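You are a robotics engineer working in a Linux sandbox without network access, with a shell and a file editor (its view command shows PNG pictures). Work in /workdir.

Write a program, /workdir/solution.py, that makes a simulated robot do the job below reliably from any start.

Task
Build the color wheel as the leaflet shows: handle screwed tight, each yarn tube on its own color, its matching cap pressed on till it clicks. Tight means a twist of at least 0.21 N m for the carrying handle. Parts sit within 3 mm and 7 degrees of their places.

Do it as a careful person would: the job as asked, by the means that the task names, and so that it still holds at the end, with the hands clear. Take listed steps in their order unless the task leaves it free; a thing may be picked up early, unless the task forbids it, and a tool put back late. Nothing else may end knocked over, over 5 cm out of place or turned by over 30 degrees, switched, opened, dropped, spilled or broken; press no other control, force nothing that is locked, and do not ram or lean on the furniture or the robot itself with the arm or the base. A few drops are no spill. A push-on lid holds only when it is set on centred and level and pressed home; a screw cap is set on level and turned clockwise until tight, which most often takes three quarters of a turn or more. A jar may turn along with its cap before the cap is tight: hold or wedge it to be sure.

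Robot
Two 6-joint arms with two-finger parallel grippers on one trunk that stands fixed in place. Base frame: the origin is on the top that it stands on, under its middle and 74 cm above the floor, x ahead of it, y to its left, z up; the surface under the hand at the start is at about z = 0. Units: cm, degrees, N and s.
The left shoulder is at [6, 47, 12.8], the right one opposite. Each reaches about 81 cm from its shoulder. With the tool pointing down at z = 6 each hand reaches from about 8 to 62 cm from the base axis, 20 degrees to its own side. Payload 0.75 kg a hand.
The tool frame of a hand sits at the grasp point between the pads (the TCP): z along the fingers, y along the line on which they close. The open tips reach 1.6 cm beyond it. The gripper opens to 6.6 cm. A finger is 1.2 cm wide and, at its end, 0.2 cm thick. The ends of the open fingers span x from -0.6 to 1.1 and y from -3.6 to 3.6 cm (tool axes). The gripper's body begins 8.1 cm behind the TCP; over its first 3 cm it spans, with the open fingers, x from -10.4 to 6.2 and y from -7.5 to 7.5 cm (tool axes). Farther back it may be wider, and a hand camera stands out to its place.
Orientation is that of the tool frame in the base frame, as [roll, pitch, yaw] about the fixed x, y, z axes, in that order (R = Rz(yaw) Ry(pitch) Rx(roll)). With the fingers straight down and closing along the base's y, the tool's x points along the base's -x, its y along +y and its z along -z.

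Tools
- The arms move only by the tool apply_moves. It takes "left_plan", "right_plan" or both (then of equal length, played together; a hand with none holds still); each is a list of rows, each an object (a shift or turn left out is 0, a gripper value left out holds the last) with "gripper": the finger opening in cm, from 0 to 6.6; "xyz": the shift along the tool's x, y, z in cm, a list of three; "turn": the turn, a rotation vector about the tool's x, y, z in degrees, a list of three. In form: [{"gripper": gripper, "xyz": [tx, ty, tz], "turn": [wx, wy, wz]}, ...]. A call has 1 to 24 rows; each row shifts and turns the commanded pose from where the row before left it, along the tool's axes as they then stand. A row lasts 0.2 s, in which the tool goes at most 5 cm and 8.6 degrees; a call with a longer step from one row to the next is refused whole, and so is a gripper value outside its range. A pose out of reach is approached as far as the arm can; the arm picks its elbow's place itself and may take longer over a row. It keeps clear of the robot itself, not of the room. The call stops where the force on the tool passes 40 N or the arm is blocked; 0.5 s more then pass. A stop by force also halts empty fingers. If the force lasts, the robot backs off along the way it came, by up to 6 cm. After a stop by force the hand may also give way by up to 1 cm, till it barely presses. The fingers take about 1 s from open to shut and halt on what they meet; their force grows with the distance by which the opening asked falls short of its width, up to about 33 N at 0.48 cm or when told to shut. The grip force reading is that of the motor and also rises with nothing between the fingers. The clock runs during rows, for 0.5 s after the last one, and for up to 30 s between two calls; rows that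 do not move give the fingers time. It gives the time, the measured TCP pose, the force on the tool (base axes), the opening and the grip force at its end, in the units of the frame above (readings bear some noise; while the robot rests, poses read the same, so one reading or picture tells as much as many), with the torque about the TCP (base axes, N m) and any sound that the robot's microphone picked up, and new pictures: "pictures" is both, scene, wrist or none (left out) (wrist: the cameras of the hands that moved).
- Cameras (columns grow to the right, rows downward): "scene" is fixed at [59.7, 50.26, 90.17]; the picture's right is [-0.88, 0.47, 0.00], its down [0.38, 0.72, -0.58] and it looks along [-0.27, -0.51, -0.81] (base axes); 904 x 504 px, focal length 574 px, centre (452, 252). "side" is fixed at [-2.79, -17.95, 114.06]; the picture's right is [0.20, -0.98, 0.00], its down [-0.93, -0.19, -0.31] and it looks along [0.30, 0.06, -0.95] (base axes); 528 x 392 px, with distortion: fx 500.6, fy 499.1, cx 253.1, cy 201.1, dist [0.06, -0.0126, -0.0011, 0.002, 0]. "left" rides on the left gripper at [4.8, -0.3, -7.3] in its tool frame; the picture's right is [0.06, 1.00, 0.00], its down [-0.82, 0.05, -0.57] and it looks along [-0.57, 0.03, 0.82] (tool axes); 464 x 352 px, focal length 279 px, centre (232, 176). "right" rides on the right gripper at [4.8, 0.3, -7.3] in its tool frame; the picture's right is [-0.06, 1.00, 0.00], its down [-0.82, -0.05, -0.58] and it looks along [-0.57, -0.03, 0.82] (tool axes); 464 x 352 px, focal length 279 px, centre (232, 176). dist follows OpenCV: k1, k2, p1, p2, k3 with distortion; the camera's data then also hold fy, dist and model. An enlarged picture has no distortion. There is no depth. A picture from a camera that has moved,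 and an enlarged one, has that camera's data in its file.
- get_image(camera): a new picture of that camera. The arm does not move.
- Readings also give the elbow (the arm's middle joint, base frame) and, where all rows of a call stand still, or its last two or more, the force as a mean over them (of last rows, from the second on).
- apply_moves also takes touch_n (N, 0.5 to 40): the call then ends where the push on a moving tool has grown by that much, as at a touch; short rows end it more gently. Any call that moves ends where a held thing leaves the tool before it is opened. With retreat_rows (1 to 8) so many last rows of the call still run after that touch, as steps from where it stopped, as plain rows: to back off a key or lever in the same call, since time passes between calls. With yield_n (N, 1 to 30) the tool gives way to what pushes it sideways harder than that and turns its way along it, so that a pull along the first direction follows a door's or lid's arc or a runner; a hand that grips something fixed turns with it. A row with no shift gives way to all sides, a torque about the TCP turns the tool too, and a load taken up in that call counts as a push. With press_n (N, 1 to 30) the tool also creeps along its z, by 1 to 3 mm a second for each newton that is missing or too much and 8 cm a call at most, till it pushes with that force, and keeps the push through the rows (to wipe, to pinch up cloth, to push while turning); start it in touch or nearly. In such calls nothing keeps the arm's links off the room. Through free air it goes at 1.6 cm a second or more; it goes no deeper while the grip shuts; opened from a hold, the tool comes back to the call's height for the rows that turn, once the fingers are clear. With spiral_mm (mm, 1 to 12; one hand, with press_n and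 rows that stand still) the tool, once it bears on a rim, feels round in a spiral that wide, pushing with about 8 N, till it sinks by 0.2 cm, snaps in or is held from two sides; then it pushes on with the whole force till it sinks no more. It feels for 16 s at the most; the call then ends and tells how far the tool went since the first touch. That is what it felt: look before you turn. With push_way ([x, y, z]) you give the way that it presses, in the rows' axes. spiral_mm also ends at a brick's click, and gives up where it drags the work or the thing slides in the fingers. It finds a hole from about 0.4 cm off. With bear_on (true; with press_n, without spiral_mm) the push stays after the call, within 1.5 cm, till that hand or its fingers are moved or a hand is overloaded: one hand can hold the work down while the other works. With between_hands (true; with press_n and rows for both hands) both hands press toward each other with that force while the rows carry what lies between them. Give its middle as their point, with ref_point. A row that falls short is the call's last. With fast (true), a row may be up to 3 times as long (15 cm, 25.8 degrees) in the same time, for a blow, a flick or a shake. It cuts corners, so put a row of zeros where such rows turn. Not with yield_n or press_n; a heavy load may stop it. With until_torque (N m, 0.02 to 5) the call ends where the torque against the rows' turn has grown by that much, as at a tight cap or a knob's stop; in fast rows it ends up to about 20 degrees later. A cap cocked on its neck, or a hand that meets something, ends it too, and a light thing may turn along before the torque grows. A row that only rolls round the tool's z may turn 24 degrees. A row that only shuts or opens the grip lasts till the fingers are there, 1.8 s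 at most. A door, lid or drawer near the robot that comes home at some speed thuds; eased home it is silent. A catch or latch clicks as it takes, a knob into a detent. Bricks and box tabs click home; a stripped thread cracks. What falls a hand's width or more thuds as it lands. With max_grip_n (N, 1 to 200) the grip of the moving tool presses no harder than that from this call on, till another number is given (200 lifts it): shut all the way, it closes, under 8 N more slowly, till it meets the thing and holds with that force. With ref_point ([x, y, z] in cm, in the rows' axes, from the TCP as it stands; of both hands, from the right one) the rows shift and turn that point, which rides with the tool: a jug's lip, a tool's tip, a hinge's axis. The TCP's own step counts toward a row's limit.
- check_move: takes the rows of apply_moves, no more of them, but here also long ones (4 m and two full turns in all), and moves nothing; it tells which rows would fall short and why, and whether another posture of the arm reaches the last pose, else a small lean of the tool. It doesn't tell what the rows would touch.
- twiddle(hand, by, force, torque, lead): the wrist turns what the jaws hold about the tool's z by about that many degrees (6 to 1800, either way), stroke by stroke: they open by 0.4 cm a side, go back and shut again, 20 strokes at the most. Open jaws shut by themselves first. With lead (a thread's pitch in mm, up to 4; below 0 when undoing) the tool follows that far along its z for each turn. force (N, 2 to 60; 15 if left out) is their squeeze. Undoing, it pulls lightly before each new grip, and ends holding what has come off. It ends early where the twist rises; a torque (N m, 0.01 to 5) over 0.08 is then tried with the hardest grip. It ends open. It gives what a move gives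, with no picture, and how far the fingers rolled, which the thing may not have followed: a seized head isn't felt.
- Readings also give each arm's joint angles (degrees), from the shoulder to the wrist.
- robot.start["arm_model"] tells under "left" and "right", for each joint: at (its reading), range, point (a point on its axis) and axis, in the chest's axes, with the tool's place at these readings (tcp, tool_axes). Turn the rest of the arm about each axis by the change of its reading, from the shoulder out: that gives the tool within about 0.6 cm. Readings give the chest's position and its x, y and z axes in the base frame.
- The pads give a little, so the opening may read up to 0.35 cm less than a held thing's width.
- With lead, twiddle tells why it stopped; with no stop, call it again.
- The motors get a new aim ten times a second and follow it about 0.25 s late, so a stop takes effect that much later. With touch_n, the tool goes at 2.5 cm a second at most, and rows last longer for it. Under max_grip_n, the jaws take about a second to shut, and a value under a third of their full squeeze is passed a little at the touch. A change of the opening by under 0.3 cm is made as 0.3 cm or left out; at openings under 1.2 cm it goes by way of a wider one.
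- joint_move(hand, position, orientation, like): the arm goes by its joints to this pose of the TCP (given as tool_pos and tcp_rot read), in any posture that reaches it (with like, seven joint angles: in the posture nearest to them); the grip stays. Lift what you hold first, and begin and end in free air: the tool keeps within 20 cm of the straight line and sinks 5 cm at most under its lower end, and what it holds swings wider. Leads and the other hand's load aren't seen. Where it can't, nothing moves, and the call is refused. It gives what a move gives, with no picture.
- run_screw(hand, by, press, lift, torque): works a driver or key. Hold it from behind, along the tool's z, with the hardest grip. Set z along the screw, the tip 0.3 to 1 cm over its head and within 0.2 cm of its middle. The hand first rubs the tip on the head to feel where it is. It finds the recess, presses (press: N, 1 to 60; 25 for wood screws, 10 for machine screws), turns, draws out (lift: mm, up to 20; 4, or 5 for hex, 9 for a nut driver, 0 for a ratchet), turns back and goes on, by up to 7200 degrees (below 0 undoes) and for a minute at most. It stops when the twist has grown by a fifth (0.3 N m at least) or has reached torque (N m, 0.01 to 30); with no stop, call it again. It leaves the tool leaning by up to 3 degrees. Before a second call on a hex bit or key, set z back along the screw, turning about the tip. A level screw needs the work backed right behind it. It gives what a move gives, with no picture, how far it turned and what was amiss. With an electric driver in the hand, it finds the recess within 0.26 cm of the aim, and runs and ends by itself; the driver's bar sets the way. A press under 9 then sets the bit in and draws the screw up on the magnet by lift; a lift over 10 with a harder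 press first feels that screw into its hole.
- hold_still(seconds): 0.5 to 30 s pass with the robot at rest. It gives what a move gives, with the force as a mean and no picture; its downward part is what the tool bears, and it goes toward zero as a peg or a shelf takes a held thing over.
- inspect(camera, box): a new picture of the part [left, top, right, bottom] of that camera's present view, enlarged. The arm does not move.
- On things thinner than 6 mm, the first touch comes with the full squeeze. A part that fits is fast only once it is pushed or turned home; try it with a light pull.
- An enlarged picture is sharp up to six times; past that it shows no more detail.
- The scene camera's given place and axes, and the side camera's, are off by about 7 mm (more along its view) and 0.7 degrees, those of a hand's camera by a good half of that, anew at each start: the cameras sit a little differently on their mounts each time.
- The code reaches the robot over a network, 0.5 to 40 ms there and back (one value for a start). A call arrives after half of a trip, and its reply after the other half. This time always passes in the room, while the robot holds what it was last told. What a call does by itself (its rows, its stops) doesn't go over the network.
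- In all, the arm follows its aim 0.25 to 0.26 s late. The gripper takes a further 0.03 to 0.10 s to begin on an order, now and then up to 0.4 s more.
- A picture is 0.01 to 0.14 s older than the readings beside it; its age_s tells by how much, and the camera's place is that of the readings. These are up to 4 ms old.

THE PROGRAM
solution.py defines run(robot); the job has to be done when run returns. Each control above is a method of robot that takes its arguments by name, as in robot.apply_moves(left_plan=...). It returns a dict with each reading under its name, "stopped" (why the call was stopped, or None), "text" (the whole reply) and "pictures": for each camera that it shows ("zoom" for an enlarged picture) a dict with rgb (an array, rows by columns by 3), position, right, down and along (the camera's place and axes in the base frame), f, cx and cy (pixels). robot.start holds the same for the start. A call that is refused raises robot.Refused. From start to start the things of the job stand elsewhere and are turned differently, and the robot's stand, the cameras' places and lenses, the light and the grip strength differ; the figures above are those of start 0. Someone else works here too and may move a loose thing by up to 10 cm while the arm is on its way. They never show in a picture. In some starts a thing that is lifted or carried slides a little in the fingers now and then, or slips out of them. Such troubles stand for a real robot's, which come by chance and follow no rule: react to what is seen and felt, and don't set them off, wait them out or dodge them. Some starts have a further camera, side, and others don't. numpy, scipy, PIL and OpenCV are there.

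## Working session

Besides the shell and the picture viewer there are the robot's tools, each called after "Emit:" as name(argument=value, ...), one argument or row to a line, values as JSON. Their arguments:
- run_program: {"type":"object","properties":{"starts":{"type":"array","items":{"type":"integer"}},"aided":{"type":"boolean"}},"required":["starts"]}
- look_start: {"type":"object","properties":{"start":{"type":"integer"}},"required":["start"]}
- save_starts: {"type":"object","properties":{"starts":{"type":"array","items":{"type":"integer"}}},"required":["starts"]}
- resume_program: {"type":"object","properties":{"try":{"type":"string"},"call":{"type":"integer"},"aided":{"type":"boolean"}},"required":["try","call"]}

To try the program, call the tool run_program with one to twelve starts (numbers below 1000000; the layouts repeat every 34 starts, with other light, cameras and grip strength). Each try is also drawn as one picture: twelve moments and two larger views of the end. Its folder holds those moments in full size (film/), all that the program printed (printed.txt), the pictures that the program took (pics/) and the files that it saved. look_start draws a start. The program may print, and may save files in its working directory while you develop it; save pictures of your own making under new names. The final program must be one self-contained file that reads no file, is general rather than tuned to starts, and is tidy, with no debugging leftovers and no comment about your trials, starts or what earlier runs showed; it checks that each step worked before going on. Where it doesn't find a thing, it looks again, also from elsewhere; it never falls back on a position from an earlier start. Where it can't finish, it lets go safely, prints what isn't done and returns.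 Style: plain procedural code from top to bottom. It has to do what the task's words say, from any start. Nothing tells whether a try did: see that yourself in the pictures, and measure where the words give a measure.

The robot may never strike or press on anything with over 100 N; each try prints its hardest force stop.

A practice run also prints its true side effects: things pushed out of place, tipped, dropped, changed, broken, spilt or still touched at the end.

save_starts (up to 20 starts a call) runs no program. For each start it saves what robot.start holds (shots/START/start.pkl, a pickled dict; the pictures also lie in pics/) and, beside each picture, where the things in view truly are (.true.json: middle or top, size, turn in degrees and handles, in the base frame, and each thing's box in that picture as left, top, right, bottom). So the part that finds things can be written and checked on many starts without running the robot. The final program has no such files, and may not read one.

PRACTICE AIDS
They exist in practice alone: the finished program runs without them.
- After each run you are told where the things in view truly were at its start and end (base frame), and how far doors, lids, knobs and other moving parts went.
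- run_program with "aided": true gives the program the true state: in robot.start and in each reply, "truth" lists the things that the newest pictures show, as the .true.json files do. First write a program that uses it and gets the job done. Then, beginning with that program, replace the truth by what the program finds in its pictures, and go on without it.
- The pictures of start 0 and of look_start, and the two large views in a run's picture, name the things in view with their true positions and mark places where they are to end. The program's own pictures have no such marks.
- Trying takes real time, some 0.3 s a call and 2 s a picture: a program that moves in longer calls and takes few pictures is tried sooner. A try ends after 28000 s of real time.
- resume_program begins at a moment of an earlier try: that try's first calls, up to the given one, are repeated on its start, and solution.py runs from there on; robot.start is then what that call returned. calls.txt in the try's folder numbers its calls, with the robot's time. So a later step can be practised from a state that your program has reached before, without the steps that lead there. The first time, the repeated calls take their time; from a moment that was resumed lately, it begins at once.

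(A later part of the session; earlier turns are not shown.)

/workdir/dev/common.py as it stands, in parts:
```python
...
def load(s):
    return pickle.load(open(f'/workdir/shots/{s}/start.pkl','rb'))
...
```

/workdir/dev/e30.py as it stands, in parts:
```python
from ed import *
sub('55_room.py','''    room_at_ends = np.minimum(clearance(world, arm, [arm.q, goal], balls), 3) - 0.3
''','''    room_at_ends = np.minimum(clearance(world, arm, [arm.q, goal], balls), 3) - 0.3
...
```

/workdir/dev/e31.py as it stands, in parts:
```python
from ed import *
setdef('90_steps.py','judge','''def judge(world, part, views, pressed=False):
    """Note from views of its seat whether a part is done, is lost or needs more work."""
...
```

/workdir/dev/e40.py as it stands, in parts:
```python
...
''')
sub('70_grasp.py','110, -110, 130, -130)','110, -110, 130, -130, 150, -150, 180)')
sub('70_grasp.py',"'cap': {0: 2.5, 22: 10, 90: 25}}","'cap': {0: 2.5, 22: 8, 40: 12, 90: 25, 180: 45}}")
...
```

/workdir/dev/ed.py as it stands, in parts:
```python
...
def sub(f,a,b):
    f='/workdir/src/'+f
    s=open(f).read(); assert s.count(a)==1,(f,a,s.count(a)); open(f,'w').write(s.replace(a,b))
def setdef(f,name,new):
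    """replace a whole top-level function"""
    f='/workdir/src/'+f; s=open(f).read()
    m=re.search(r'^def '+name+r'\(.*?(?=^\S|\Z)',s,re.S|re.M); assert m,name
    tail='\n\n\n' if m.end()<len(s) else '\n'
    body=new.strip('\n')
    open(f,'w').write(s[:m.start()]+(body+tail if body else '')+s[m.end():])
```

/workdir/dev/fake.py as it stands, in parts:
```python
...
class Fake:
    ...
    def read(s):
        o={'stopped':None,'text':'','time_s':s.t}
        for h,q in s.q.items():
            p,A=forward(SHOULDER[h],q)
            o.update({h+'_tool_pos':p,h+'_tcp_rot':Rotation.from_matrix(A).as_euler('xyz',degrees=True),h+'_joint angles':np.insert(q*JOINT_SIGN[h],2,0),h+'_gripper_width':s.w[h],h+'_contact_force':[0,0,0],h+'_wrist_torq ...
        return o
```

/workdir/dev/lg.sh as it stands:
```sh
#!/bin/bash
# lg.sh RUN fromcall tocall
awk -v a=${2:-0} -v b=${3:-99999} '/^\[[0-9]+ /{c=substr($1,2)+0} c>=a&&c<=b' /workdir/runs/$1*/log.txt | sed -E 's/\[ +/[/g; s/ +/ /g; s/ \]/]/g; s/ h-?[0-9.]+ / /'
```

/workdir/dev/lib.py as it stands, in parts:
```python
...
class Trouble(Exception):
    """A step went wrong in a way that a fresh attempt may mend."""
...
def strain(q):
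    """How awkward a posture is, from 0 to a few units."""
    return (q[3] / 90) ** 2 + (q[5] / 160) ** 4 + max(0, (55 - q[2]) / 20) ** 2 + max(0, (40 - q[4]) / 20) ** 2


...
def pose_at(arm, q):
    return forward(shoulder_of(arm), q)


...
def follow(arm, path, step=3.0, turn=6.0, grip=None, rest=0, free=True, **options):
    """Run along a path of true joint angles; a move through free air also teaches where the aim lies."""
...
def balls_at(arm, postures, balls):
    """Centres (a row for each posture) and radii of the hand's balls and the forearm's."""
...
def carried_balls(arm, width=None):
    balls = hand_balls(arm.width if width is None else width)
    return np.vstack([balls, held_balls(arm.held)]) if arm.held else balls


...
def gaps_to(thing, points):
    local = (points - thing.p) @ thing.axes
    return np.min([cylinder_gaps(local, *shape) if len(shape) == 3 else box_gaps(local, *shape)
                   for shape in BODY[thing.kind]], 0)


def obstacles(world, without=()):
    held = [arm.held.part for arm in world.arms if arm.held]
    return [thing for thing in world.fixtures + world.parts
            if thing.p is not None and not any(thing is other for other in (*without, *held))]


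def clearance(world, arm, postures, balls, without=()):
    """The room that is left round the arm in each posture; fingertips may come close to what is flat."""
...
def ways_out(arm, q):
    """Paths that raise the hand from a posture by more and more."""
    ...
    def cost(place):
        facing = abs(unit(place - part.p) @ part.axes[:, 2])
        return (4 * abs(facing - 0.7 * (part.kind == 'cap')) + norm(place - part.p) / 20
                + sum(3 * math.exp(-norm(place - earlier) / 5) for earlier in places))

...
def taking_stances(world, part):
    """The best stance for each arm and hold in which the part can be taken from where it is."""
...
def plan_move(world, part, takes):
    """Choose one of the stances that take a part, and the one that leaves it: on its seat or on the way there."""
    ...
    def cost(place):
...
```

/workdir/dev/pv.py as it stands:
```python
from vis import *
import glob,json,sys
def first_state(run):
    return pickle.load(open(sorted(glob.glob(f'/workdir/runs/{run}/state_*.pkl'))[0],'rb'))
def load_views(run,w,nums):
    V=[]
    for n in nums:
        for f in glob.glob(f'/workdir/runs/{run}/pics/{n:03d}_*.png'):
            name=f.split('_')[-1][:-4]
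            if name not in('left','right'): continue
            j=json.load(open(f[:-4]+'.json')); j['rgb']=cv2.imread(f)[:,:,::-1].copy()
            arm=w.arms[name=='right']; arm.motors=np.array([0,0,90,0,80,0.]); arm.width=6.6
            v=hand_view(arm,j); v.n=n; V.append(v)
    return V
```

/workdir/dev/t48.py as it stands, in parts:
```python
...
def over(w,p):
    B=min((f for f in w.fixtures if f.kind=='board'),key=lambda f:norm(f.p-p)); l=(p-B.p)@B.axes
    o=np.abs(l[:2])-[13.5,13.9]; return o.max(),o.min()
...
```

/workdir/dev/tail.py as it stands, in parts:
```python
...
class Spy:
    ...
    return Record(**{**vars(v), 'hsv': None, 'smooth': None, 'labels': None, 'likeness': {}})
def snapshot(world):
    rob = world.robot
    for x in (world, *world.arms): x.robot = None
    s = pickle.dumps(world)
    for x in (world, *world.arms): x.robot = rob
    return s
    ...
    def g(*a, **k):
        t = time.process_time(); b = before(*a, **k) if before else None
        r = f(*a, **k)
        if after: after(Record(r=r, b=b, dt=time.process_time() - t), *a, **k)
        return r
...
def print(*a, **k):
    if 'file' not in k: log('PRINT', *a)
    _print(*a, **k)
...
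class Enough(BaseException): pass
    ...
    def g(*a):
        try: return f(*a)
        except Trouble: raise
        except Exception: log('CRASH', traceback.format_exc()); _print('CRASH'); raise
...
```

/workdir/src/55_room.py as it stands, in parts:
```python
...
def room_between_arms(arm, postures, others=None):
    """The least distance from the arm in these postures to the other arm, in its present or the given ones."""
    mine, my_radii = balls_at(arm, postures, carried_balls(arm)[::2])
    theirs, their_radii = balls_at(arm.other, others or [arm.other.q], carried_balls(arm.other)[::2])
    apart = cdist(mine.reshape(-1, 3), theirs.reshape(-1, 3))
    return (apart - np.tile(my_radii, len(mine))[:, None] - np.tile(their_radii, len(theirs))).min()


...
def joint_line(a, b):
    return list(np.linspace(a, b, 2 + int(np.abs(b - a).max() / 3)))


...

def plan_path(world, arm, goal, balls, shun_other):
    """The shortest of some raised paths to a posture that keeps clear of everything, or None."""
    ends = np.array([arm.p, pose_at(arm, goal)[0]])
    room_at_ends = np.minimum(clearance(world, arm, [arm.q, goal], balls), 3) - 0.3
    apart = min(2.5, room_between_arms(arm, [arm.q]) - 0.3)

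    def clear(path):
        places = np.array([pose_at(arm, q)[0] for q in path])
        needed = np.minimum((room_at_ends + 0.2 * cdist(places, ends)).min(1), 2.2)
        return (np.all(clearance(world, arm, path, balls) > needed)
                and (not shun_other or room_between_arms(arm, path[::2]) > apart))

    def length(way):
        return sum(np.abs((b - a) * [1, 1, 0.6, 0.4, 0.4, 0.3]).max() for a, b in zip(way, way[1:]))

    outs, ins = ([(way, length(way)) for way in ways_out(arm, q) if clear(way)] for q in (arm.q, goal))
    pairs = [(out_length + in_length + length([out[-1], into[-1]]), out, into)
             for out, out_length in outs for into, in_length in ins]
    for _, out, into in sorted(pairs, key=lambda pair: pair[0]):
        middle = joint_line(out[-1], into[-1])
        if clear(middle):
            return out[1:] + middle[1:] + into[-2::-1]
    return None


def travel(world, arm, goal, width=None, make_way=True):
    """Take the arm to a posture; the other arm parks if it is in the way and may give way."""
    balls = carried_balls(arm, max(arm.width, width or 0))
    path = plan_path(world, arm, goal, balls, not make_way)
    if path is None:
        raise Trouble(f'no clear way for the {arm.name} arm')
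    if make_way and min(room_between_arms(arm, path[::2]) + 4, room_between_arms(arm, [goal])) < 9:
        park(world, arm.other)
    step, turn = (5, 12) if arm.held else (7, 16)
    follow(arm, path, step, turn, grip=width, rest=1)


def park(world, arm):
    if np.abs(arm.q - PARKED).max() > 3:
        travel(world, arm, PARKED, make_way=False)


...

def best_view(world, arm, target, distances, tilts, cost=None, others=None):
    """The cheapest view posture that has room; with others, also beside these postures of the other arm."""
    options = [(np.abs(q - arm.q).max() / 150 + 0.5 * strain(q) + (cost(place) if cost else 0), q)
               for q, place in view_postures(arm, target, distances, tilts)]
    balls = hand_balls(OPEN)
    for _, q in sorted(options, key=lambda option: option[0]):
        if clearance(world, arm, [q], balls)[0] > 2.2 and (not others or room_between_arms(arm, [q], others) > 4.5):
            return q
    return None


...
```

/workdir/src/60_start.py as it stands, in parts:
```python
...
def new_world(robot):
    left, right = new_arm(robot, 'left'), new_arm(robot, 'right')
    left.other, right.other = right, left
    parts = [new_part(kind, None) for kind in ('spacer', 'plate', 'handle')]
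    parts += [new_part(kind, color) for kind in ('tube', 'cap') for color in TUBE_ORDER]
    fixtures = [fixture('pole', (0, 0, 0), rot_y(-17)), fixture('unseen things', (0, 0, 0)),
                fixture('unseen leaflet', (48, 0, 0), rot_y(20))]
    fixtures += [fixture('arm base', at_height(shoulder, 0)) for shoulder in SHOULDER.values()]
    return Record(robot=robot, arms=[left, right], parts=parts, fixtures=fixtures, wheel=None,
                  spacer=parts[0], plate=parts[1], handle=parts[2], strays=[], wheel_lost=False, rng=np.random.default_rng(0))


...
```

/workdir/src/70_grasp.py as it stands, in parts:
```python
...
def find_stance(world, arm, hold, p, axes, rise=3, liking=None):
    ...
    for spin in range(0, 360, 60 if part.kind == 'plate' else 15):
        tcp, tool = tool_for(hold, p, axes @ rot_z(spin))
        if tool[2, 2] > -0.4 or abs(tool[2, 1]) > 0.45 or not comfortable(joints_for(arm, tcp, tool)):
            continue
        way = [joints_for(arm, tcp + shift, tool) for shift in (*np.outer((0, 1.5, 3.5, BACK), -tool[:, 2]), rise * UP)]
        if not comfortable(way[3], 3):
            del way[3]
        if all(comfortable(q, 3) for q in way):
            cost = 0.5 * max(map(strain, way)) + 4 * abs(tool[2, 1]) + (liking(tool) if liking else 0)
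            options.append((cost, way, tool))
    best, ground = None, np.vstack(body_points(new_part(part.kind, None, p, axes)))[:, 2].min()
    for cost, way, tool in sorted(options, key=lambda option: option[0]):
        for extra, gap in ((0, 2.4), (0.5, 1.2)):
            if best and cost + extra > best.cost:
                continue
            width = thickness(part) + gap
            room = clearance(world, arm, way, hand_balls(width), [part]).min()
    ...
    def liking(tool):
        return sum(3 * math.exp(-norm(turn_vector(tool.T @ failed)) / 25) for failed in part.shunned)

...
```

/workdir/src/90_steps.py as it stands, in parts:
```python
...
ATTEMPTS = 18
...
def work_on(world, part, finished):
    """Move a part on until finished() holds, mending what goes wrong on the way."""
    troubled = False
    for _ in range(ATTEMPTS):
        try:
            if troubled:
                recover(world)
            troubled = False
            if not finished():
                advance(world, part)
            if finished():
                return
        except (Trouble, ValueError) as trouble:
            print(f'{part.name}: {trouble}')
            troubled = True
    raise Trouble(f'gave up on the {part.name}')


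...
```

Emit:
run_program(
  starts=[229,230,231,233,234,235,236,237],
  aided=true,
)

```text
start 229: the program ran to its end; ended at 920 s after 743 calls; force stops 0; side effects: none; picture: runs/042_start229/film.png
truly, at the start (base frame, cm): color wheel base middle [23.6, 6.3, 4.3], turned 179.0 degrees; long spacer middle [21.9, -27.7, 2.9], turned -100.0 degrees; tube guide plate middle [32.6, -33.1, 2.6], turned -95.0 degrees; red yarn tube middle [40.8, 47.3, 5.6], turned 0.0 degrees; orange yarn tube middle [38.9, 21.5, 5.6], turned -120.0 degrees; yellow yarn tube middle [31.1, 23.2, 5.6], turned -154.0 degrees; green yarn tube middle [25.5, 48.0, 5.6], turned -60.0 degrees; blue yarn tube middle [24.7, 32.0, 5.6], turned -32.0 degrees; purple yarn tube middle [24.1, 53.9, 1.3], turned 176.0 degrees; carrying handle middle [30.5, -19.8, 2.3], turned -126.0 degrees; red tube cap middle [47.6, 30.6, 1.3], turned 161.0 degrees; orange tube cap middle [28.7, 39.7, 1.6], turned 179.0 degrees; yellow tube cap middle [22.1, 22.0, 1.6], turned -114.0 degrees; green tube cap middle [22.6, 38.3, 1.6], turned 153.0 degrees; blue tube cap middle [34.0, 48.4, 1.6], turned 29.0 degrees; purple tube cap middle [29.5, 35.0, 1.6], turned -90.0 degrees
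truly, at the end (base frame, cm): color wheel base middle [23.6, 6.4, 4.3], turned 179.0 degrees; long spacer middle [23.6, 6.3, 3.1], turned -70.0 degrees; tube guide plate middle [23.6, 6.4, 6.2], turned -61.0 degrees; red yarn tube middle [23.5, 0.2, 5.8], turned -61.0 degrees; orange yarn tube middle [18.2, 3.4, 5.8], turned -90.0 degrees; yellow yarn tube middle [18.2, 9.5, 5.8], turned -110.0 degrees; green yarn tube middle [23.7, 12.5, 5.8], turned -119.0 degrees; blue yarn tube middle [29.0, 9.3, 5.8], turned 12.0 degrees; purple yarn tube middle [28.8, 3.2, 5.8], turned 136.0 degrees; carrying handle middle [23.6, 6.4, 10.5], turned 112.0 degrees; red tube cap middle [23.5, 0.2, 10.0], turned 105.0 degrees; orange tube cap middle [18.2, 3.4, 10.0], turned -134.0 degrees; yellow tube cap middle [18.2, 9.5, 10.0], turned -103.0 degrees; green tube cap middle [23.7, 12.5, 10.0], turned 122.0 degrees; blue tube cap middle [29.0, 9.3, 10.0], turned 61.0 degrees; purple tube cap middle [28.8, 3.2, 10.0], turned -75.0 degrees
The color wheel is built.

start 230: the program ran to its end; ended at 1112 s after 891 calls; force stops 0; side effects: none; picture: runs/042_start230/film.png
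truly, at the start (base frame, cm): color wheel base middle [35.5, -12.2, 4.3], turned -169.0 degrees; long spacer middle [21.5, -44.5, 2.9], turned -129.0 degrees; tube guide plate middle [39.7, -49.4, 2.4], turned 162.0 degrees; red yarn tube middle [31.0, 12.3, 5.6], turned 137.0 degrees; orange yarn tube middle [36.4, 0.4, 1.9], turned 13.0 degrees; yellow yarn tube middle [30.3, 24.9, 5.6], turned 51.0 degrees; green yarn tube middle [20.5, 26.1, 5.6], turned 153.0 degrees; blue yarn tube middle [36.8, 20.0, 5.6], turned -90.0 degrees; purple yarn tube middle [29.1, 17.7, 5.6], turned 73.0 degrees; carrying handle middle [31.6, -33.1, 2.3], turned -105.0 degrees; red tube cap middle [27.1, 5.0, 1.3], turned 137.0 degrees; orange tube cap middle [30.7, 33.3, 1.6], turned 143.0 degrees; yellow tube cap middle [22.2, 33.1, 1.6], turned 76.0 degrees; green tube cap middle [43.9, 33.1, 1.6], turned -116.0 degrees; blue tube cap middle [36.6, 32.9, 1.6], turned -26.0 degrees; purple tube cap middle [43.4, 7.7, 1.6], turned -94.0 degrees
truly, at the end (base frame, cm): color wheel base middle [35.5, -12.2, 4.3], turned -169.0 degrees; long spacer middle [35.4, -12.2, 3.1], turned -113.0 degrees; tube guide plate middle [35.4, -12.2, 6.2], turned -169.0 degrees; red yarn tube middle [36.6, -18.2, 5.8], turned 126.0 degrees; orange yarn tube middle [30.7, -16.2, 5.8], turned -48.0 degrees; yellow yarn tube middle [29.6, -10.2, 5.8], turned 37.0 degrees; green yarn tube middle [34.3, -6.1, 5.8], turned 168.0 degrees; blue yarn tube middle [40.1, -8.1, 5.8], turned -174.0 degrees; purple yarn tube middle [41.3, -14.2, 5.8], turned -45.0 degrees; carrying handle middle [35.5, -12.2, 10.5], turned -17.0 degrees; red tube cap middle [36.6, -18.2, 10.0], turned 103.0 degrees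; orange tube cap middle [30.7, -16.2, 10.0], turned 31.0 degrees; yellow tube cap middle [29.6, -10.2, 10.0], turned -90.0 degrees; green tube cap middle [34.3, -6.1, 10.0], turned -58.0 degrees; blue tube cap middle [40.1, -8.1, 10.0], turned -59.0 degrees; purple tube cap middle [41.3, -14.2, 10.0], turned -152.0 degrees
The color wheel is built.

start 231: the program ran to its end; ended at 1267 s after 1017 calls; force stops 0; side effects: none; picture: runs/042_start231/film.png
truly, at the start (base frame, cm): color wheel base middle [30.7, -6.8, 4.3], turned 88.0 degrees; long spacer middle [19.4, -24.9, 2.9], turned 122.0 degrees; tube guide plate middle [33.0, -44.9, 2.6], turned 25.0 degrees; red yarn tube middle [23.3, 13.5, 5.6], turned 76.0 degrees; orange yarn tube middle [45.5, 13.3, 5.6], turned 48.0 degrees; yellow yarn tube middle [43.7, 38.9, 5.6], turned -38.0 degrees; green yarn tube middle [27.6, 6.1, 1.8], turned -169.0 degrees; blue yarn tube middle [34.2, 4.6, 2.0], turned -15.0 degrees; purple yarn tube middle [32.6, 37.2, 5.6], turned -8.0 degrees; carrying handle middle [44.9, -26.1, 2.2], turned -40.0 degrees; red tube cap middle [24.4, 19.0, 1.6], turned 110.0 degrees; orange tube cap middle [37.3, 38.7, 1.6], turned -74.0 degrees; yellow tube cap middle [22.1, 38.1, 1.6], turned -124.0 degrees; green tube cap middle [30.3, 21.5, 1.6], turned -106.0 degrees; blue tube cap middle [20.8, 30.4, 1.6], turned -87.0 degrees; purple tube cap middle [32.8, 27.3, 1.6], turned -57.0 degrees
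truly, at the end (base frame, cm): color wheel base middle [30.7, -6.8, 4.3], turned 88.0 degrees; long spacer middle [30.7, -6.8, 3.1], turned 91.0 degrees; tube guide plate middle [30.7, -6.8, 6.2], turned 27.0 degrees; red yarn tube middle [24.5, -6.5, 5.8], turned 97.0 degrees; orange yarn tube middle [27.8, -1.3, 5.8], turned 63.0 degrees; yellow yarn tube middle [34.0, -1.6, 5.8], turned -112.0 degrees; green yarn tube middle [36.9, -7.1, 5.8], turned 104.0 degrees; blue yarn tube middle [33.6, -12.3, 5.8], turned 86.0 degrees; purple yarn tube middle [27.4, -12.1, 5.8], turned -159.0 degrees; carrying handle middle [30.7, -6.8, 10.5], turned -133.0 degrees; red tube cap middle [24.5, -6.5, 10.0], turned -42.0 degrees; orange tube cap middle [27.8, -1.3, 10.0], turned -48.0 degrees; yellow tube cap middle [34.0, -1.6, 10.0], turned -6.0 degrees; green tube cap middle [36.9, -7.1, 10.0], turned 145.0 degrees; blue tube cap middle [33.6, -12.3, 10.0], turned 149.0 degrees; purple tube cap middle [27.4, -12.1, 10.0], turned -136.0 degrees
yellow cap: the yellow cap is not to be found
yellow cap: the yellow cap is not to be found
yellow cap: the yellow cap is not to be found
purple cap: the purple cap is not where it was
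The color wheel is built.

start 233: the program ran to its end; ended at 1176 s after 909 calls; force stops 0; side effects: none; picture: runs/042_start233/film.png
truly, at the start (base frame, cm): color wheel base middle [33.4, -10.7, 4.3], turned 1.0 degrees; long spacer middle [31.9, -29.6, 2.9], turned 20.0 degrees; tube guide plate middle [31.3, -47.1, 2.6], turned 146.0 degrees; red yarn tube middle [12.6, 22.2, 1.2], turned -89.0 degrees; orange yarn tube middle [42.2, 39.9, 1.2], turned -178.0 degrees; yellow yarn tube middle [27.8, 14.5, 5.6], turned 78.0 degrees; green yarn tube middle [46.3, 10.4, 5.6], turned 105.0 degrees; blue yarn tube middle [26.0, 8.1, 5.6], turned -167.0 degrees; purple yarn tube middle [46.3, 18.7, 5.6], turned -128.0 degrees; carrying handle middle [44.3, -29.0, 2.2], turned -22.0 degrees; red tube cap middle [26.5, 32.5, 1.6], turned -178.0 degrees; orange tube cap middle [32.4, 32.6, 1.6], turned 19.0 degrees; yellow tube cap middle [40.3, 7.2, 1.6], turned 176.0 degrees; green tube cap middle [32.7, 16.5, 1.6], turned 19.0 degrees; blue tube cap middle [27.9, 26.7, 1.6], turned -82.0 degrees; purple tube cap middle [31.4, 5.3, 1.3], turned -15.0 degrees
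truly, at the end (base frame, cm): color wheel base middle [33.4, -10.7, 4.3], turned 1.0 degrees; long spacer middle [33.4, -10.7, 3.1], turned 18.0 degrees; tube guide plate middle [33.4, -10.8, 6.2], turned -179.0 degrees; red yarn tube middle [33.3, -4.5, 5.8], turned -144.0 degrees; orange yarn tube middle [38.7, -7.5, 5.8], turned -1.0 degrees; yellow yarn tube middle [38.8, -13.7, 5.8], turned -33.0 degrees; green yarn tube middle [33.5, -16.9, 5.8], turned 35.0 degrees; blue yarn tube middle [28.1, -14.0, 5.8], turned 148.0 degrees; purple yarn tube middle [28.0, -7.7, 5.8], turned -129.0 degrees; carrying handle middle [33.4, -10.7, 10.5], turned 35.0 degrees; red tube cap middle [33.2, -4.5, 10.0], turned -13.0 degrees; orange tube cap middle [38.7, -7.5, 10.0], turned -88.0 degrees; yellow tube cap middle [38.8, -13.7, 10.0], turned 116.0 degrees; green tube cap middle [33.5, -16.9, 10.0], turned -74.0 degrees; blue tube cap middle [28.1, -14.0, 10.0], turned -157.0 degrees; purple tube cap middle [28.0, -7.7, 10.0], turned 75.0 degrees
The color wheel is built.

start 234: the program ran to its end; ended at 1395 s after 1120 calls; force stops 0; side effects: none; picture: runs/042_start234/film.png
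truly, at the start (base frame, cm): color wheel base middle [32.0, -14.6, 4.3], turned -5.0 degrees; long spacer middle [21.0, -33.2, 2.9], turned 44.0 degrees; tube guide plate middle [27.7, -48.5, 2.4], turned -1.0 degrees; red yarn tube middle [40.9, 28.1, 5.6], turned 23.0 degrees; orange yarn tube middle [52.5, 19.3, 1.2], turned 91.0 degrees; yellow yarn tube middle [24.2, -4.0, 1.3], turned 156.0 degrees; green yarn tube middle [13.0, 24.5, 1.2], turned 90.0 degrees; blue yarn tube middle [32.8, 16.2, 5.6], turned 85.0 degrees; purple yarn tube middle [33.1, 20.9, 5.6], turned -14.0 degrees; carrying handle middle [49.3, -37.7, 1.5], turned 23.0 degrees; red tube cap middle [23.3, 7.5, 1.6], turned -90.0 degrees; orange tube cap middle [26.4, 28.2, 1.6], turned -90.0 degrees; yellow tube cap middle [42.7, 2.5, 1.6], turned -73.0 degrees; green tube cap middle [21.7, 15.0, 1.6], turned 105.0 degrees; blue tube cap middle [47.8, 25.0, 1.3], turned -168.0 degrees; purple tube cap middle [34.1, 27.3, 1.6], turned -55.0 degrees
truly, at the end (base frame, cm): color wheel base middle [31.7, -14.6, 4.3], turned -3.0 degrees; long spacer middle [31.8, -14.6, 3.1], turned 29.0 degrees; tube guide plate middle [31.7, -14.6, 6.2], turned -4.0 degrees; red yarn tube middle [32.2, -8.4, 5.8], turned -6.0 degrees; orange yarn tube middle [37.3, -11.8, 5.8], turned -42.0 degrees; yellow yarn tube middle [36.9, -18.0, 5.8], turned 55.0 degrees; green yarn tube middle [31.4, -20.8, 5.8], turned -166.0 degrees; blue yarn tube middle [26.2, -17.3, 5.8], turned 57.0 degrees; purple yarn tube middle [26.5, -11.2, 5.8], turned -14.0 degrees; carrying handle middle [31.7, -14.6, 10.5], turned 25.0 degrees; red tube cap middle [32.2, -8.4, 10.0], turned 120.0 degrees; orange tube cap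 middle [37.3, -11.8, 10.0], turned 180.0 degrees; yellow tube cap middle [36.9, -18.0, 10.0], turned 3.0 degrees; green tube cap middle [31.4, -20.8, 10.0], turned 104.0 degrees; blue tube cap middle [26.2, -17.3, 10.0], turned 77.0 degrees; purple tube cap middle [26.5, -11.2, 10.0], turned 124.0 degrees
handle: there is no way to take the handle
handle: there is no way to take the handle
handle: there is no way to take the handle
handle: there is no way to take the handle
handle: there is no way to take the handle
handle: there is no way to take the handle
handle: there is no way to take the handle
handle: there is no way to take the handle
handle: there is no way to take the handle
handle: there is no way to take the handle
handle: the handle is not where it was
handle: the handle is not where it was
handle: the handle has turned in the fingers
blue cap: the blue cap has turned in the fingers
blue cap: the blue cap has turned in the fingers
The color wheel is built.

start 235: the program ran to its end; ended at 1159 s after 915 calls; force stops 0; side effects: none; picture: runs/042_start235/film.png
truly, at the start (base frame, cm): color wheel base middle [19.5, -7.1, 4.3], turned -166.0 degrees; long spacer middle [27.2, -39.4, 2.9], turned 115.0 degrees; tube guide plate middle [39.5, -44.7, 2.5], turned -94.0 degrees; red yarn tube middle [31.0, 44.2, 1.2], turned -180.0 degrees; orange yarn tube middle [29.6, 13.2, 5.6], turned -140.0 degrees; yellow yarn tube middle [31.2, 20.4, 5.6], turned 175.0 degrees; green yarn tube middle [32.3, 5.8, 1.3], turned 6.0 degrees; blue yarn tube middle [15.0, 30.3, 1.3], turned 90.0 degrees; purple yarn tube middle [53.6, 37.2, 1.3], turned 88.0 degrees; carrying handle middle [45.3, -27.3, 2.3], turned -88.0 degrees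; red tube cap middle [22.1, 37.3, 1.6], turned -66.0 degrees; orange tube cap middle [33.0, 33.7, 1.6], turned 129.0 degrees; yellow tube cap middle [38.0, 39.7, 1.3], turned -36.0 degrees; green tube cap middle [23.6, 22.6, 1.6], turned -37.0 degrees; blue tube cap middle [43.0, 12.3, 1.6], turned 29.0 degrees; purple tube cap middle [27.2, 30.6, 1.6], turned 77.0 degrees
truly, at the end (base frame, cm): color wheel base middle [19.5, -7.1, 4.3], turned -166.0 degrees; long spacer middle [19.5, -7.1, 3.1], turned 115.0 degrees; tube guide plate middle [19.5, -7.1, 6.2], turned -46.0 degrees; red yarn tube middle [21.0, -13.1, 5.8], turned 12.0 degrees; orange yarn tube middle [15.0, -11.4, 5.8], turned 119.0 degrees; yellow yarn tube middle [13.4, -5.4, 5.8], turned -154.0 degrees; green yarn tube middle [18.0, -1.1, 5.8], turned 2.0 degrees; blue yarn tube middle [23.9, -2.8, 5.8], turned 22.0 degrees; purple yarn tube middle [25.4, -8.8, 5.8], turned -171.0 degrees; carrying handle middle [19.5, -7.1, 10.5], turned 136.0 degrees; red tube cap middle [21.0, -13.1, 10.0], turned 81.0 degrees; orange tube cap middle [15.0, -11.4, 10.0], turned -141.0 degrees; yellow tube cap middle [13.4, -5.4, 10.0], turned -148.0 degrees; green tube cap middle [18.0, -1.1, 10.0], turned -33.0 degrees; blue tube cap middle [23.9, -2.8, 10.0], turned 119.0 degrees; purple tube cap middle [25.4, -8.8, 10.0], turned -102.0 degrees
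purple tube: the purple tube has turned in the fingers
purple tube: the purple tube is not where it was
green tube: the green tube is not where it was
The color wheel is built.

start 236: the program ran to its end; ended at 1190 s after 956 calls; force stops 0; side effects: none; picture: runs/042_start236/film.png
truly, at the start (base frame, cm): color wheel base middle [31.8, -5.1, 4.3], turned -89.0 degrees; long spacer middle [21.2, -29.2, 2.9], turned -124.0 degrees; tube guide plate middle [29.3, -46.0, 2.6], turned 178.0 degrees; red yarn tube middle [32.5, 35.0, 5.6], turned -106.0 degrees; orange yarn tube middle [36.8, 17.5, 5.6], turned -90.0 degrees; yellow yarn tube middle [45.7, 12.8, 5.6], turned 143.0 degrees; green yarn tube middle [43.0, 17.5, 5.6], turned -90.0 degrees; blue yarn tube middle [34.5, 45.5, 1.2], turned 0.0 degrees; purple yarn tube middle [46.6, 32.4, 5.6], turned 125.0 degrees; carrying handle middle [39.1, -24.9, 2.2], turned 71.0 degrees; red tube cap middle [43.9, 38.3, 1.6], turned -148.0 degrees; orange tube cap middle [25.1, 38.2, 1.6], turned 152.0 degrees; yellow tube cap middle [21.6, 12.9, 1.6], turned 111.0 degrees; green tube cap middle [35.5, 10.0, 1.3], turned -75.0 degrees; blue tube cap middle [18.9, 35.6, 1.3], turned -96.0 degrees; purple tube cap middle [24.4, 27.3, 1.6], turned -19.0 degrees
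truly, at the end (base frame, cm): color wheel base middle [31.7, -5.2, 4.3], turned -89.0 degrees; long spacer middle [31.7, -5.1, 3.1], turned -138.0 degrees; tube guide plate middle [31.7, -5.2, 6.2], turned -89.0 degrees; red yarn tube middle [37.9, -5.1, 5.8], turned 118.0 degrees; orange yarn tube middle [34.9, -10.4, 5.8], turned -149.0 degrees; yellow yarn tube middle [28.7, -10.5, 5.8], turned 46.0 degrees; green yarn tube middle [25.5, -5.2, 5.8], turned -75.0 degrees; blue yarn tube middle [28.5, 0.2, 5.8], turned 143.0 degrees; carrying handle middle [31.7, -5.2, 10.5], turned -42.0 degrees; red tube cap middle [37.9, -5.1, 10.0], turned 110.0 degrees; orange tube cap middle [34.9, -10.4, 10.0], turned 133.0 degrees; yellow tube cap middle [28.7, -10.5, 10.0], turned 84.0 degrees; green tube cap middle [25.5, -5.2, 10.0], turned 13.0 degrees; blue tube cap middle [28.5, 0.2, 10.0], turned -117.0 degrees; purple tube cap middle [34.7, 0.2, 10.0], turned -66.0 degrees; wheel parts board middle [33.3, -37.7, 0.8], turned -94.0 degrees
The color wheel is built.

start 237: the program ran to its end; ended at 981 s after 803 calls; force stops 0; side effects: none; picture: runs/042_start237/film.png
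truly, at the start (base frame, cm): color wheel base middle [33.9, 7.6, 4.3], turned 10.0 degrees; long spacer middle [46.5, -21.1, 2.9], turned 13.0 degrees; tube guide plate middle [24.7, -29.4, 2.2], turned -82.0 degrees; red yarn tube middle [23.6, 27.4, 5.6], turned -33.0 degrees; orange yarn tube middle [22.1, 40.6, 5.6], turned -36.0 degrees; yellow yarn tube middle [32.6, 26.5, 5.6], turned -64.0 degrees; green yarn tube middle [19.9, 32.6, 5.6], turned -124.0 degrees; blue yarn tube middle [45.6, 26.9, 5.6], turned -135.0 degrees; purple yarn tube middle [33.2, 38.3, 5.6], turned -26.0 degrees; carrying handle middle [46.3, -12.7, 2.2], turned -26.0 degrees; red tube cap middle [37.8, 27.4, 1.6], turned -162.0 degrees; orange tube cap middle [26.6, 51.4, 1.6], turned 165.0 degrees; yellow tube cap middle [32.1, 44.8, 1.6], turned 53.0 degrees; green tube cap middle [35.0, 53.7, 1.6], turned -103.0 degrees; blue tube cap middle [20.2, 47.1, 1.6], turned 9.0 degrees; purple tube cap middle [47.9, 36.1, 1.2], turned -111.0 degrees
truly, at the end (base frame, cm): color wheel base middle [33.9, 7.6, 4.3], turned 10.0 degrees; long spacer middle [33.9, 7.6, 3.1], turned 28.0 degrees; tube guide plate middle [33.9, 7.6, 6.2], turned 9.0 degrees; red yarn tube middle [32.9, 13.7, 5.8], turned -33.0 degrees; orange yarn tube middle [38.7, 11.5, 5.8], turned -5.0 degrees; yellow yarn tube middle [39.7, 5.4, 5.8], turned -45.0 degrees; green yarn tube middle [34.9, 1.5, 5.8], turned -138.0 degrees; blue yarn tube middle [29.1, 3.7, 5.8], turned -104.0 degrees; purple yarn tube middle [28.1, 9.8, 5.8], turned -25.0 degrees; carrying handle middle [33.9, 7.6, 10.5], turned -122.0 degrees; red tube cap middle [32.9, 13.7, 10.0], turned -117.0 degrees; orange tube cap middle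 [38.7, 11.5, 10.0], turned 151.0 degrees; yellow tube cap middle [39.7, 5.4, 10.0], turned 7.0 degrees; green tube cap middle [35.0, 53.7, 1.6], turned -103.0 degrees; blue tube cap middle [20.2, 47.1, 1.6], turned 9.0 degrees; purple tube cap middle [47.9, 36.1, 1.2], turned -111.0 degrees
handle: the handle is not held well: the opening is 0.0 cm
handle: the handle is not held well: the opening is 0.0 cm
handle: the handle has turned in the fingers
purple cap: no clear way for the left arm
purple cap: no clear way for the left arm
purple cap: no clear way for the left arm
purple cap: no clear way for the left arm
purple cap: no clear way for the left arm
purple cap: no clear way for the left arm
purple cap: no clear way for the left arm
purple cap: no clear way for the left arm
purple cap: no clear way for the left arm
purple cap: no clear way for the left arm
purple cap: no clear way for the left arm
purple cap: no clear way for the left arm
purple cap: no clear way for the left arm
purple cap: no clear way for the left arm
purple cap: no clear way for the left arm
purple cap: no clear way for the left arm
purple cap: no clear way for the left arm
purple cap: no clear way for the left arm
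Stopped: gave up on the purple cap.
Not done: purple cap, blue cap, green cap.
```

```bash
cd /workdir/dev; bash lg.sh 042_start237 60 135 | grep -v "gauge\|lined" | cut -c1-150 | head -60; bash lg.sh 042_start237 799 | cut -c1-150 | head -8
```

```text
[61 85s] refit handle [46.34 -12.24 2.19] up[-51.59 24.66 3.73] T[46.3, -12.7, 2.2] t85 sh0.97 d[0.04 0.01 -0.2]
[61 85s] evidence 0.96
[63 86s] refit handle [46.37 -12.36 2.41] up[-51.92 23.85 4.33] T[46.3, -12.7, 2.2] t85 sh0.96 d[0.04 -0.12 0.23]
[63 86s] evidence 1.8
[63 86s] PLAN 0.6s handle 
 take right c0.3 lean60 p[46.37 -12.36 2.41] w5.6 q[53. 36. 78. -28. 63. -90.] 
 put right c0.3 lean60 p[16. 0. 3.3] w5.6 q[59. 51. 60. 50. 103. -125.]
[65 89s] refit handle [46.32 -12.29 2.36] up[-51.64 23.71 7.36] T[46.3, -12.7, 2.2] t85 sh0.92 d[-0.06 0.07 -0.06]
[67 90s] refit handle [46.16 -12.24 2.29] up[-51.44 23.69 8.7] T[46.3, -12.7, 2.2] t85 sh0.76 d[-0.16 0.05 -0.07]
[70 94s] grip right 0 -> 3.07
[73 98s] inhand handle [15.96 0.12 6.12] up[-0.84 0.11 57.29] T[16.3, 0.2, 6.2] t4 sh0.73 d[0.14 0.06 0.4] 1.1
[81 104s] lowered [-0.01 -0. 0.77] F [-4.3 -9.8 7.7] handle [15.96 0.03 3.27]
[82 106s] grip right 5.6 -> 5.65
[83 108s] PLAN 0.1s spacer 
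 take right c0.1 lean20 p[46.49 -20.74 3.53] w5.4 q[34. 19. 101. -2. 40. 5.] 
 seat right c1.0 lean20 p[33.64 7.87 3.1] w5.4 q[66. 45. 56. -8. 60. 24.]
[85 112s] refit spacer [46.65 -20.7 2.98] up[-0.06 0. 57.3] T[46.5, -21.1, 2.9] t0 sh0.96 d[0.16 0.04 -0.55]
[87 113s] refit spacer [46.75 -20.69 2.83] up[0. -0.05 57.3] T[46.5, -21.1, 2.9] t0 sh0.97 d[0.1 0.02 -0.15]
[90 117s] grip right 0 -> 2.83
[128 151s] lowered [0.08 0.01 0.11] F [1. 3.3 8.4] spacer [33.72 7.87 3.11]
[129 153s] grip right 5.4 -> 5.44
[133 157s] MEASURED True spacer [33.68 7.85 3.08] up[-0. 0.04 57.3] T[33.9, 7.6, 3.1] t0 sh0.66/0.86 n2 [0.04 -0.02 -0.02]
[133 157s] PLAN 0.0s plate 
 take right c0.5 lean20 p[24.87 -29.26 2.58] w5.6 q[64. -7. 143. -36. 47. 111.] 
 seat right c1.2 lean20 p[33.64 7.87 6.2] w5.6 q[62. 43. 55. 3. 62. -9.]
[135 159s] refit plate [25.01 -29.33 2.12] up[-4.81 0.05 57.1] T[24.7, -29.4, 2.2] t5 sh0.92 d[0.14 -0.07 -0.46]
[801 960s] MEASURED True yellow cap [39.45 5.67 10.03] up[0.07 -0.23 57.3] T[39.7, 5.4, 10.0] t0 sh0.73/0.97 n2 [0.04 0. 0.03]
[801 960s] PLAN 0.5s purple cap 
 take left c0.6 lean-0 p[47.66 36.59 1.48] w5.5 q[-12. 35. 78. -4. 85. -12.] 
 seat left c0.0 lean-0 p[27.82 10.1 10.] w5.5 q[-60. 17. 90. 0. 73. -45.]
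[801 960s] PRINT purple cap: no clear way for the left arm
[801 960s] PLAN 0.5s purple cap 
 take left c0.6 lean-0 p[47.66 36.59 1.48] w5.5 q[-12. 35. 78. -4. 85. -12.] 
 seat left c0.0 lean-0 p[27.82 10.1 10.] w5.5 q[-60. 17. 90. 0. 73. -45.]
```

```bash
cd /workdir/dev; bash lg.sh 042_start237 170 235 | grep -v "lined" | cut -c1-150 | head -48; cat > t57.py <<'EOF'
from syn import *
w=pickle.load(open('/workdir/runs/042_start237/state_0801.pkl','rb')); p=[p for p in w.parts if p.name=='purple cap'][0]
t,l,_=plan_move(w,p,taking_stances(w,p)); arm=t.arm; balls=carried_balls(arm,max(arm.width,t.width))
print(arm.q,arm.p,arm.width,t.back,pose_at(arm,t.back)[0])
def why(q):
    c,r=balls_at(arm,[q],balls); o=min(obstacles(w),key=lambda o:(gaps_to(o,c[0])-r).min()); g=gaps_to(o,c[0])-r; return o.name,g.min().round(2),int(g.argmin()),len(g)
for q in (arm.q,t.back):
    for way in ways_out(arm,q): print(len(way),clearance(w,arm,way,balls).round(1)[:9],why(way[min(2,len(way)-1)]))
EOF
python t57.py
```

```text
[175 203s] lowered [0.01 0.05 0.62] F [4. 10.5 0.4] plate [33.65 7.91 6.72]
[181 210s] gauge 0.6s plate [33.65 7.95 10.62] up[-0.05 -0.36 57.3] T[33.9, 7.7, 10.6] t1 sh0.74 n2 miss[0.01 0.09] d[-0.05 0.01 0.05]
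[199 226s] lowered [0.01 0.05 0.09] F [2. 3.3 7.6] plate [33.64 7.92 6.19]
[200 228s] grip right 5.6 -> 5.61
[204 233s] MEASURED True plate [33.61 7.88 6.18] up[-0.22 0.24 57.3] T[33.9, 7.6, 6.2] t0 sh0.80/0.74 n2 [-0.03 0.02 -0.02]
[204 233s] PLAN 0.0s handle 
 take left c0.0 lean-0 p[15.96 0.03 3.27] w5.6 q[-78. 29. 79. -0. 73. -27.] 
 seat left c0.0 lean-0 p[33.64 7.87 10.5] w5.6 q[-55. 25. 71. 0. 84. -25.]
[207 239s] refit handle [16.1 0.32 3.12] up[-0.14 -0.06 57.3] T[16.5, 0.1, 3.3] t0 sh0.87 d[0.13 0.3 -0.15]
[209 240s] refit handle [16.13 0.33 2.98] up[-0.06 -0.08 57.3] T[16.5, 0.1, 3.3] t0 sh0.68 d[0.03 0. -0.14]
[212 244s] grip left 0 -> 3.04
[220 256s] gauge 0.7s handle [33.74 8.03 12.97] up[0.7 0.29 57.29] T[34.0, 7.7, 13.0] t1 sh0.76 n2 miss[0.06 0.14] d[0.11 0.21 -0.2]
[226 262s] gauge 0.6s handle [33.63 7.82 12.79] up[-0.16 0.06 57.3] T[33.9, 7.5, 12.8] t0 sh0.77 n2 miss[-0. -0.05] d[-0.05 -0. -0.08]
[235 270s] lowered [0.04 0.04 0.37] F [1. -1.5 2.2] handle [33.68 7.9 11.27]
[-51.    41.62  37.73  -0.62 101.29  -6.45] [39.63  5.4  16.64] 5.48 [-11.73  35.6   66.86  -4.13  96.31 -12.35] [49.99 36.63  8.19]
1 [3.7] ('handle', np.float64(3.67), 1, 129)
3 [3.7 4.4 5.5] ('handle', np.float64(5.47), 1, 129)
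6 [ 3.7  5.   7.1  9.3 11.7 14.1] ('handle', np.float64(7.06), 1, 129)
10 [ 3.7  4.2  5.4  6.9  8.5 10.2 11.8 13.3 18.8] ('handle', np.float64(5.41), 1, 129)
27 [ 3.7  3.8  4.6  5.6  6.9  8.2  9.4 10.6 11.7] ('handle', np.float64(4.55), 1, 129)
8 [ 3.7  4.4  5.5  7.5  9.8 12.1 17.6 17.8] ('handle', np.float64(5.47), 1, 129)
12 [ 3.7  4.4  5.5  6.8  8.3 10.  11.6 13.4 18. ] ('handle', np.float64(5.47), 1, 129)
31 [ 3.7  4.4  5.5  6.2  7.2  8.2  9.4 10.5 11.6] ('handle', np.float64(5.47), 1, 129)
1 [0.8] ('leaflet', np.float64(0.78), 105, 129)
3 [0.8 0.8 0.8] ('leaflet', np.float64(0.78), 105, 129)
6 [0.8 0.8 0.8 0.8 0.8 0.8] ('leaflet', np.float64(0.78), 105, 129)
9 [0.8 0.8 0.8 0.8 0.8 0.8 0.8 1.  1.3] ('leaflet', np.float64(0.78), 105, 129)
6 [0.8 0.8 0.9 1.1 2.  3.5] ('leaflet', np.float64(0.9), 104, 129)
10 [0.8 0.9 1.1 1.3 2.  3.1 4.5 6.  7.6] ('leaflet', np.float64(1.13), 104, 129)
25 [0.8 1.  1.2 1.4 2.2 3.5 5.  6.6 8.3] ('leaflet', np.float64(1.18), 105, 129)
14 [0.8 0.8 0.8 0.8 0.8 0.8 0.8 1.  1.3] ('leaflet', np.float64(0.78), 105, 129)
18 [0.8 0.8 0.8 0.8 0.8 0.8 0.8 1.  1.3] ('leaflet', np.float64(0.78), 105, 129)
33 [0.8 0.8 0.8 0.8 0.8 0.8 0.8 1.  1.3] ('leaflet', np.float64(0.78), 105, 129)
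```

```bash
cd /workdir/dev; python - <<'EOF'
from ed import *
setdef('55_room.py','plan_path','''def plan_path(world, arm, goal, balls, shun_other, widening):
    """The shortest of some raised paths to a posture, with more and more room away from its ends; or None."""
    ends = np.array([arm.p, pose_at(arm, goal)[0]])
    room_at_ends = np.minimum(clearance(world, arm, [arm.q, goal], balls), 3) - 0.3
    apart = min(2.5, room_between_arms(arm, [arm.q]) - 0.3)

    def clear(path):
        places = np.array([pose_at(arm, q)[0] for q in path])
        needed = np.minimum((room_at_ends + widening * cdist(places, ends)).min(1), 2.2)
        return (np.all(clearance(world, arm, path, balls) > needed)
                and (not shun_other or room_between_arms(arm, path[::2]) > apart))

    def length(way):
        return sum(np.abs((b - a) * [1, 1, 0.6, 0.4, 0.4, 0.3]).max() for a, b in zip(way, way[1:]))

    outs, ins = ([(way, length(way)) for way in ways_out(arm, q) if clear(way)] for q in (arm.q, goal))
    pairs = [(out_length + in_length + length([out[-1], into[-1]]), out, into)
             for out, out_length in outs for into, in_length in ins]
    for _, out, into in sorted(pairs, key=lambda pair: pair[0]):
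        middle = joint_line(out[-1], into[-1])
        if clear(middle):
            return out[1:] + middle[1:] + into[-2::-1]
    return None
''')
setdef('55_room.py','travel','''def travel(world, arm, goal, width=None, make_way=True):
    """Take the arm to a posture; the other arm parks if it is in the way and may give way."""
    balls = carried_balls(arm, max(arm.width, width or 0))
    for widening, speed in ((0.2, 5 if arm.held else 7), (0.07, 3), (0.02, 2)):
        path = plan_path(world, arm, goal, balls, not make_way, widening)
        if path:
            if make_way and min(room_between_arms(arm, path[::2]) + 4, room_between_arms(arm, [goal])) < 9:
                park(world, arm.other)
            follow(arm, path, speed, 2.3 * speed, grip=width, rest=1)
            return
    raise Trouble(f'no clear way for the {arm.name} arm')
''')
sub('55_room.py','''def best_view(world, arm, target, distances, tilts, cost=None, others=None):
    """The cheapest view posture that has room; with others, also beside these postures of the other arm."""
    options = [(np.abs(q - arm.q).max() / 150 + 0.5 * strain(q) + (cost(place) if cost else 0), q)
''','''def whim(world):
    """A chance cost that grows with every setback, so that the same choice is not made over and over."""
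    return world.rng.uniform(0, max(0, world.setbacks - 1))


def best_view(world, arm, target, distances, tilts, cost, others=None):
    """The cheapest view posture that has room; with others, also beside these postures of the other arm."""
    options = [(np.abs(q - arm.q).max() / 150 + 0.5 * strain(q) + cost(place) + whim(world), q)
''')
sub('70_grasp.py','''4 * abs(tool[2, 1]) + (liking(tool) if liking else 0)''','''4 * abs(tool[2, 1]) + (liking(tool) if liking else 0) + whim(world)''')
sub('60_start.py','''strays=[], wheel_lost=False, rng=np.random.default_rng(0))''','''strays=[], wheel_lost=False,
                  setbacks=0, rng=np.random.default_rng(0))''')
sub('90_steps.py','''    troubled = False
    for _ in range(ATTEMPTS):''','''    troubled, world.setbacks = False, 0
    for _ in range(ATTEMPTS):''')
sub('90_steps.py','''            troubled = True
''','''            troubled, world.setbacks = True, world.setbacks + 1
''')
s=open('tail.py').read()
s=s.replace("def snapshot(world):","def snapshot(world):")
open('tail.py','w').write(s)
EOF
python build.py; bash lg.sh 042_start237 236 345 | grep -v "lined" | cut -c1-140 | head -70
```

```text
[238 278s] twist False 185 [-0.1 0. 0.06] [-5.4 6.7 -1.2] [33.86 8.21 15.05]
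[239 279s] grip left 4.8 -> 4.85
[242 287s] grip left 0 -> 0.0
[243 289s] grip left 5.6 -> 5.59
[244 290s] PRINT handle: the handle is not held well: the opening is 0.0 cm
[248 297s] grip left 4.8 -> 4.83
[251 302s] grip left 0 -> 0.0
[251 302s] PRINT handle: the handle is not held well: the opening is 0.0 cm
[253 305s] grip left 5.6 -> 5.56
[258 311s] MEASURED False handle lost sh0.31/0.31 n2 False
[268 328s] detect 0.1s 
 handle [28.93 9.04 7.88] up[-55.78 3.62 -12.6] T[29.3, 8.8, 7.8] t101
[270 330s] refit handle [28.87 8.93 7.68] up[-55.65 4.16 -13.01] T[29.3, 8.8, 7.8] t101 sh0.86 d[-0.07 -0.11 -0.2]
[270 330s] evidence 1.68
[272 332s] refit handle [28.85 8.99 7.82] up[-55.99 3.69 -11.59] T[29.3, 8.8, 7.8] t101 sh0.92 d[-0.01 0.06 0.14]
[272 332s] evidence 0.84
[272 332s] PLAN 0.8s handle 
 take left c1.1 lean60 p[28.85 8.99 7.82] w5.6 q[-80. 14. 111. 51. 56. 74.] 
 put left c0.4 lean60 p[12. -4. 3.3] w5.6 q[-63. 45. 72. -58. 86. 119.]
[274 337s] refit handle [28.95 9.21 7.77] up[-56.08 3.23 -11.33] T[29.3, 8.8, 7.8] t101 sh0.85 d[0.09 0.23 -0.05]
[276 338s] refit handle [28.96 9.17 7.66] up[-56.34 3.68 -9.77] T[29.3, 8.8, 7.8] t101 sh0.88 d[0.01 -0.04 -0.11]
[279 342s] grip left 0 -> 3.04
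[282 347s] PRINT handle: the handle has turned in the fingers
[284 349s] PLAN 2.0s handle 
 take held 
 put left c0.5 lean71 p[22. 20. 1.3] w5.6 q[-76. 11. 120. 22. 58. 45.]
[286 354s] inhand handle [21.97 20.12 4.07] up[-40.03 -40.86 3.32] T[22.3, 19.8, 4.4] t81 sh0.65 d[-0.19 0. 0.3] 3.2
[294 360s] lowered [0.12 -0.05 0.56] F [-0.9 0.3 8.7] handle [22.12 19.95 1.07]
[295 363s] grip left 5.6 -> 5.65
[296 364s] PLAN 0.5s handle 
 take left c0.8 lean60 p[22.12 19.95 1.07] w5.6 q[-79. 18. 114. 26. 68. 41.] 
 put left c0.5 lean60 p[10. 16. 3.3] w5.6 q[-59. 28. 103. -37. 98. 148.]
[298 366s] refit handle [22.38 19.68 1.01] up[-40.39 -40.54 2.98] T[22.7, 19.4, 1.5] t87 sh0.95 d[0.27 -0.27 -0.06]
[300 368s] refit handle [22.34 19.71 0.94] up[-39.9 -40.89 4.43] T[22.7, 19.4, 1.5] t87 sh0.90 d[-0.04 0.02 -0.07]
[303 371s] grip left 0 -> 3.04
[306 376s] inhand handle [10.17 16.14 6.3] up[-8.02 1.55 56.71] T[10.7, 15.9, 6.6] t2 sh0.71 d[0.1 -0.11 -0.04] 8.0
[314 382s] lowered [0.08 -0.18 0.61] F [0.6 2.3 6.7] handle [10.09 15.8 3.1]
[315 384s] grip left 5.6 -> 5.63
[316 385s] PLAN 0.0s handle 
 take left c0.0 lean-0 p[10.09 15.8 3.1] w5.6 q[-83. 0. 122. 0. 57. -9.] 
 seat left c0.0 lean-0 p[33.64 7.87 10.5] w5.6 q[-55. 25. 71. 0. 84. -25.]
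[318 388s] refit handle [9.81 15.7 2.81] up[-0.25 0.07 57.3] T[10.2, 15.5, 3.3] t0 sh0.92 d[-0.28 -0.1 -0.29]
[320 390s] refit handle [9.83 15.67 2.66] up[-0.21 -0.08 57.3] T[10.2, 15.5, 3.3] t0 sh0.80 d[0.02 -0.03 -0.15]
[323 393s] grip left 0 -> 3.04
[331 405s] gauge 0.7s handle [33.83 7.94 13.97] up[0.66 0.06 57.3] T[34.1, 7.7, 14.0] t1 sh0.82 n2 miss[0.15 0.07] d[0.17 0.23 0.25]
[337 411s] gauge 0.6s handle [33.58 7.82 12.82] up[-0.24 0.07 57.3] T[33.9, 7.5, 12.9] t0 sh0.72 n2 miss[-0.05 -0.06] d[-0.04 0.01 0.01]
[341 415s] lowered [-0.03 0.1 0.05] F [-0.9 0.1 6.] handle [33.62 7.96 10.95]
[344 423s] twist False 185 [-0.33 0.2 0.09] [-4.3 5.8 -1.3] [33.61 7.71 13.8]
[345 424s] grip left 4.8 -> 4.75
```

```bash
cd /workdir; sed -n 226,242p runs/042_start237/calls.txt | tr '\n' ';'; cat > solution.py <<'EOF'
import cv2
def run(robot):
    s=robot.start
    print({k:v for k,v in s.items() if k.startswith('left_') and 'joint' not in k})
    for cam in ('right','scene','left'):
        r=robot.get_image(camera=cam); t=r['truth']; t=t if isinstance(t,list) else t['things']
        print(cam,[(x['centre'],x['tilt'],x['yaw']) for x in t if 'handle' in x['name']])
    robot.inspect(camera='right',box=[150,40,330,176])
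EOF
```

```text
226 261.7 s get_image;227 262.7 s apply_moves;228 263.9 s apply_moves;229 265.0 s apply_moves;230 265.9 s apply_moves;231 266.8 s apply_moves;232 267.7 s apply_moves;233 268.6 s apply_moves;234 269.3 s apply_moves;235 270.0 s apply_moves;236 272.4 s apply_moves;237 277.8 s apply_moves;238 278.5 s apply_moves;239 279.4 s apply_moves;240 284.3 s apply_moves;241 285.2 s apply_moves;242 287.3 s apply_moves;
```

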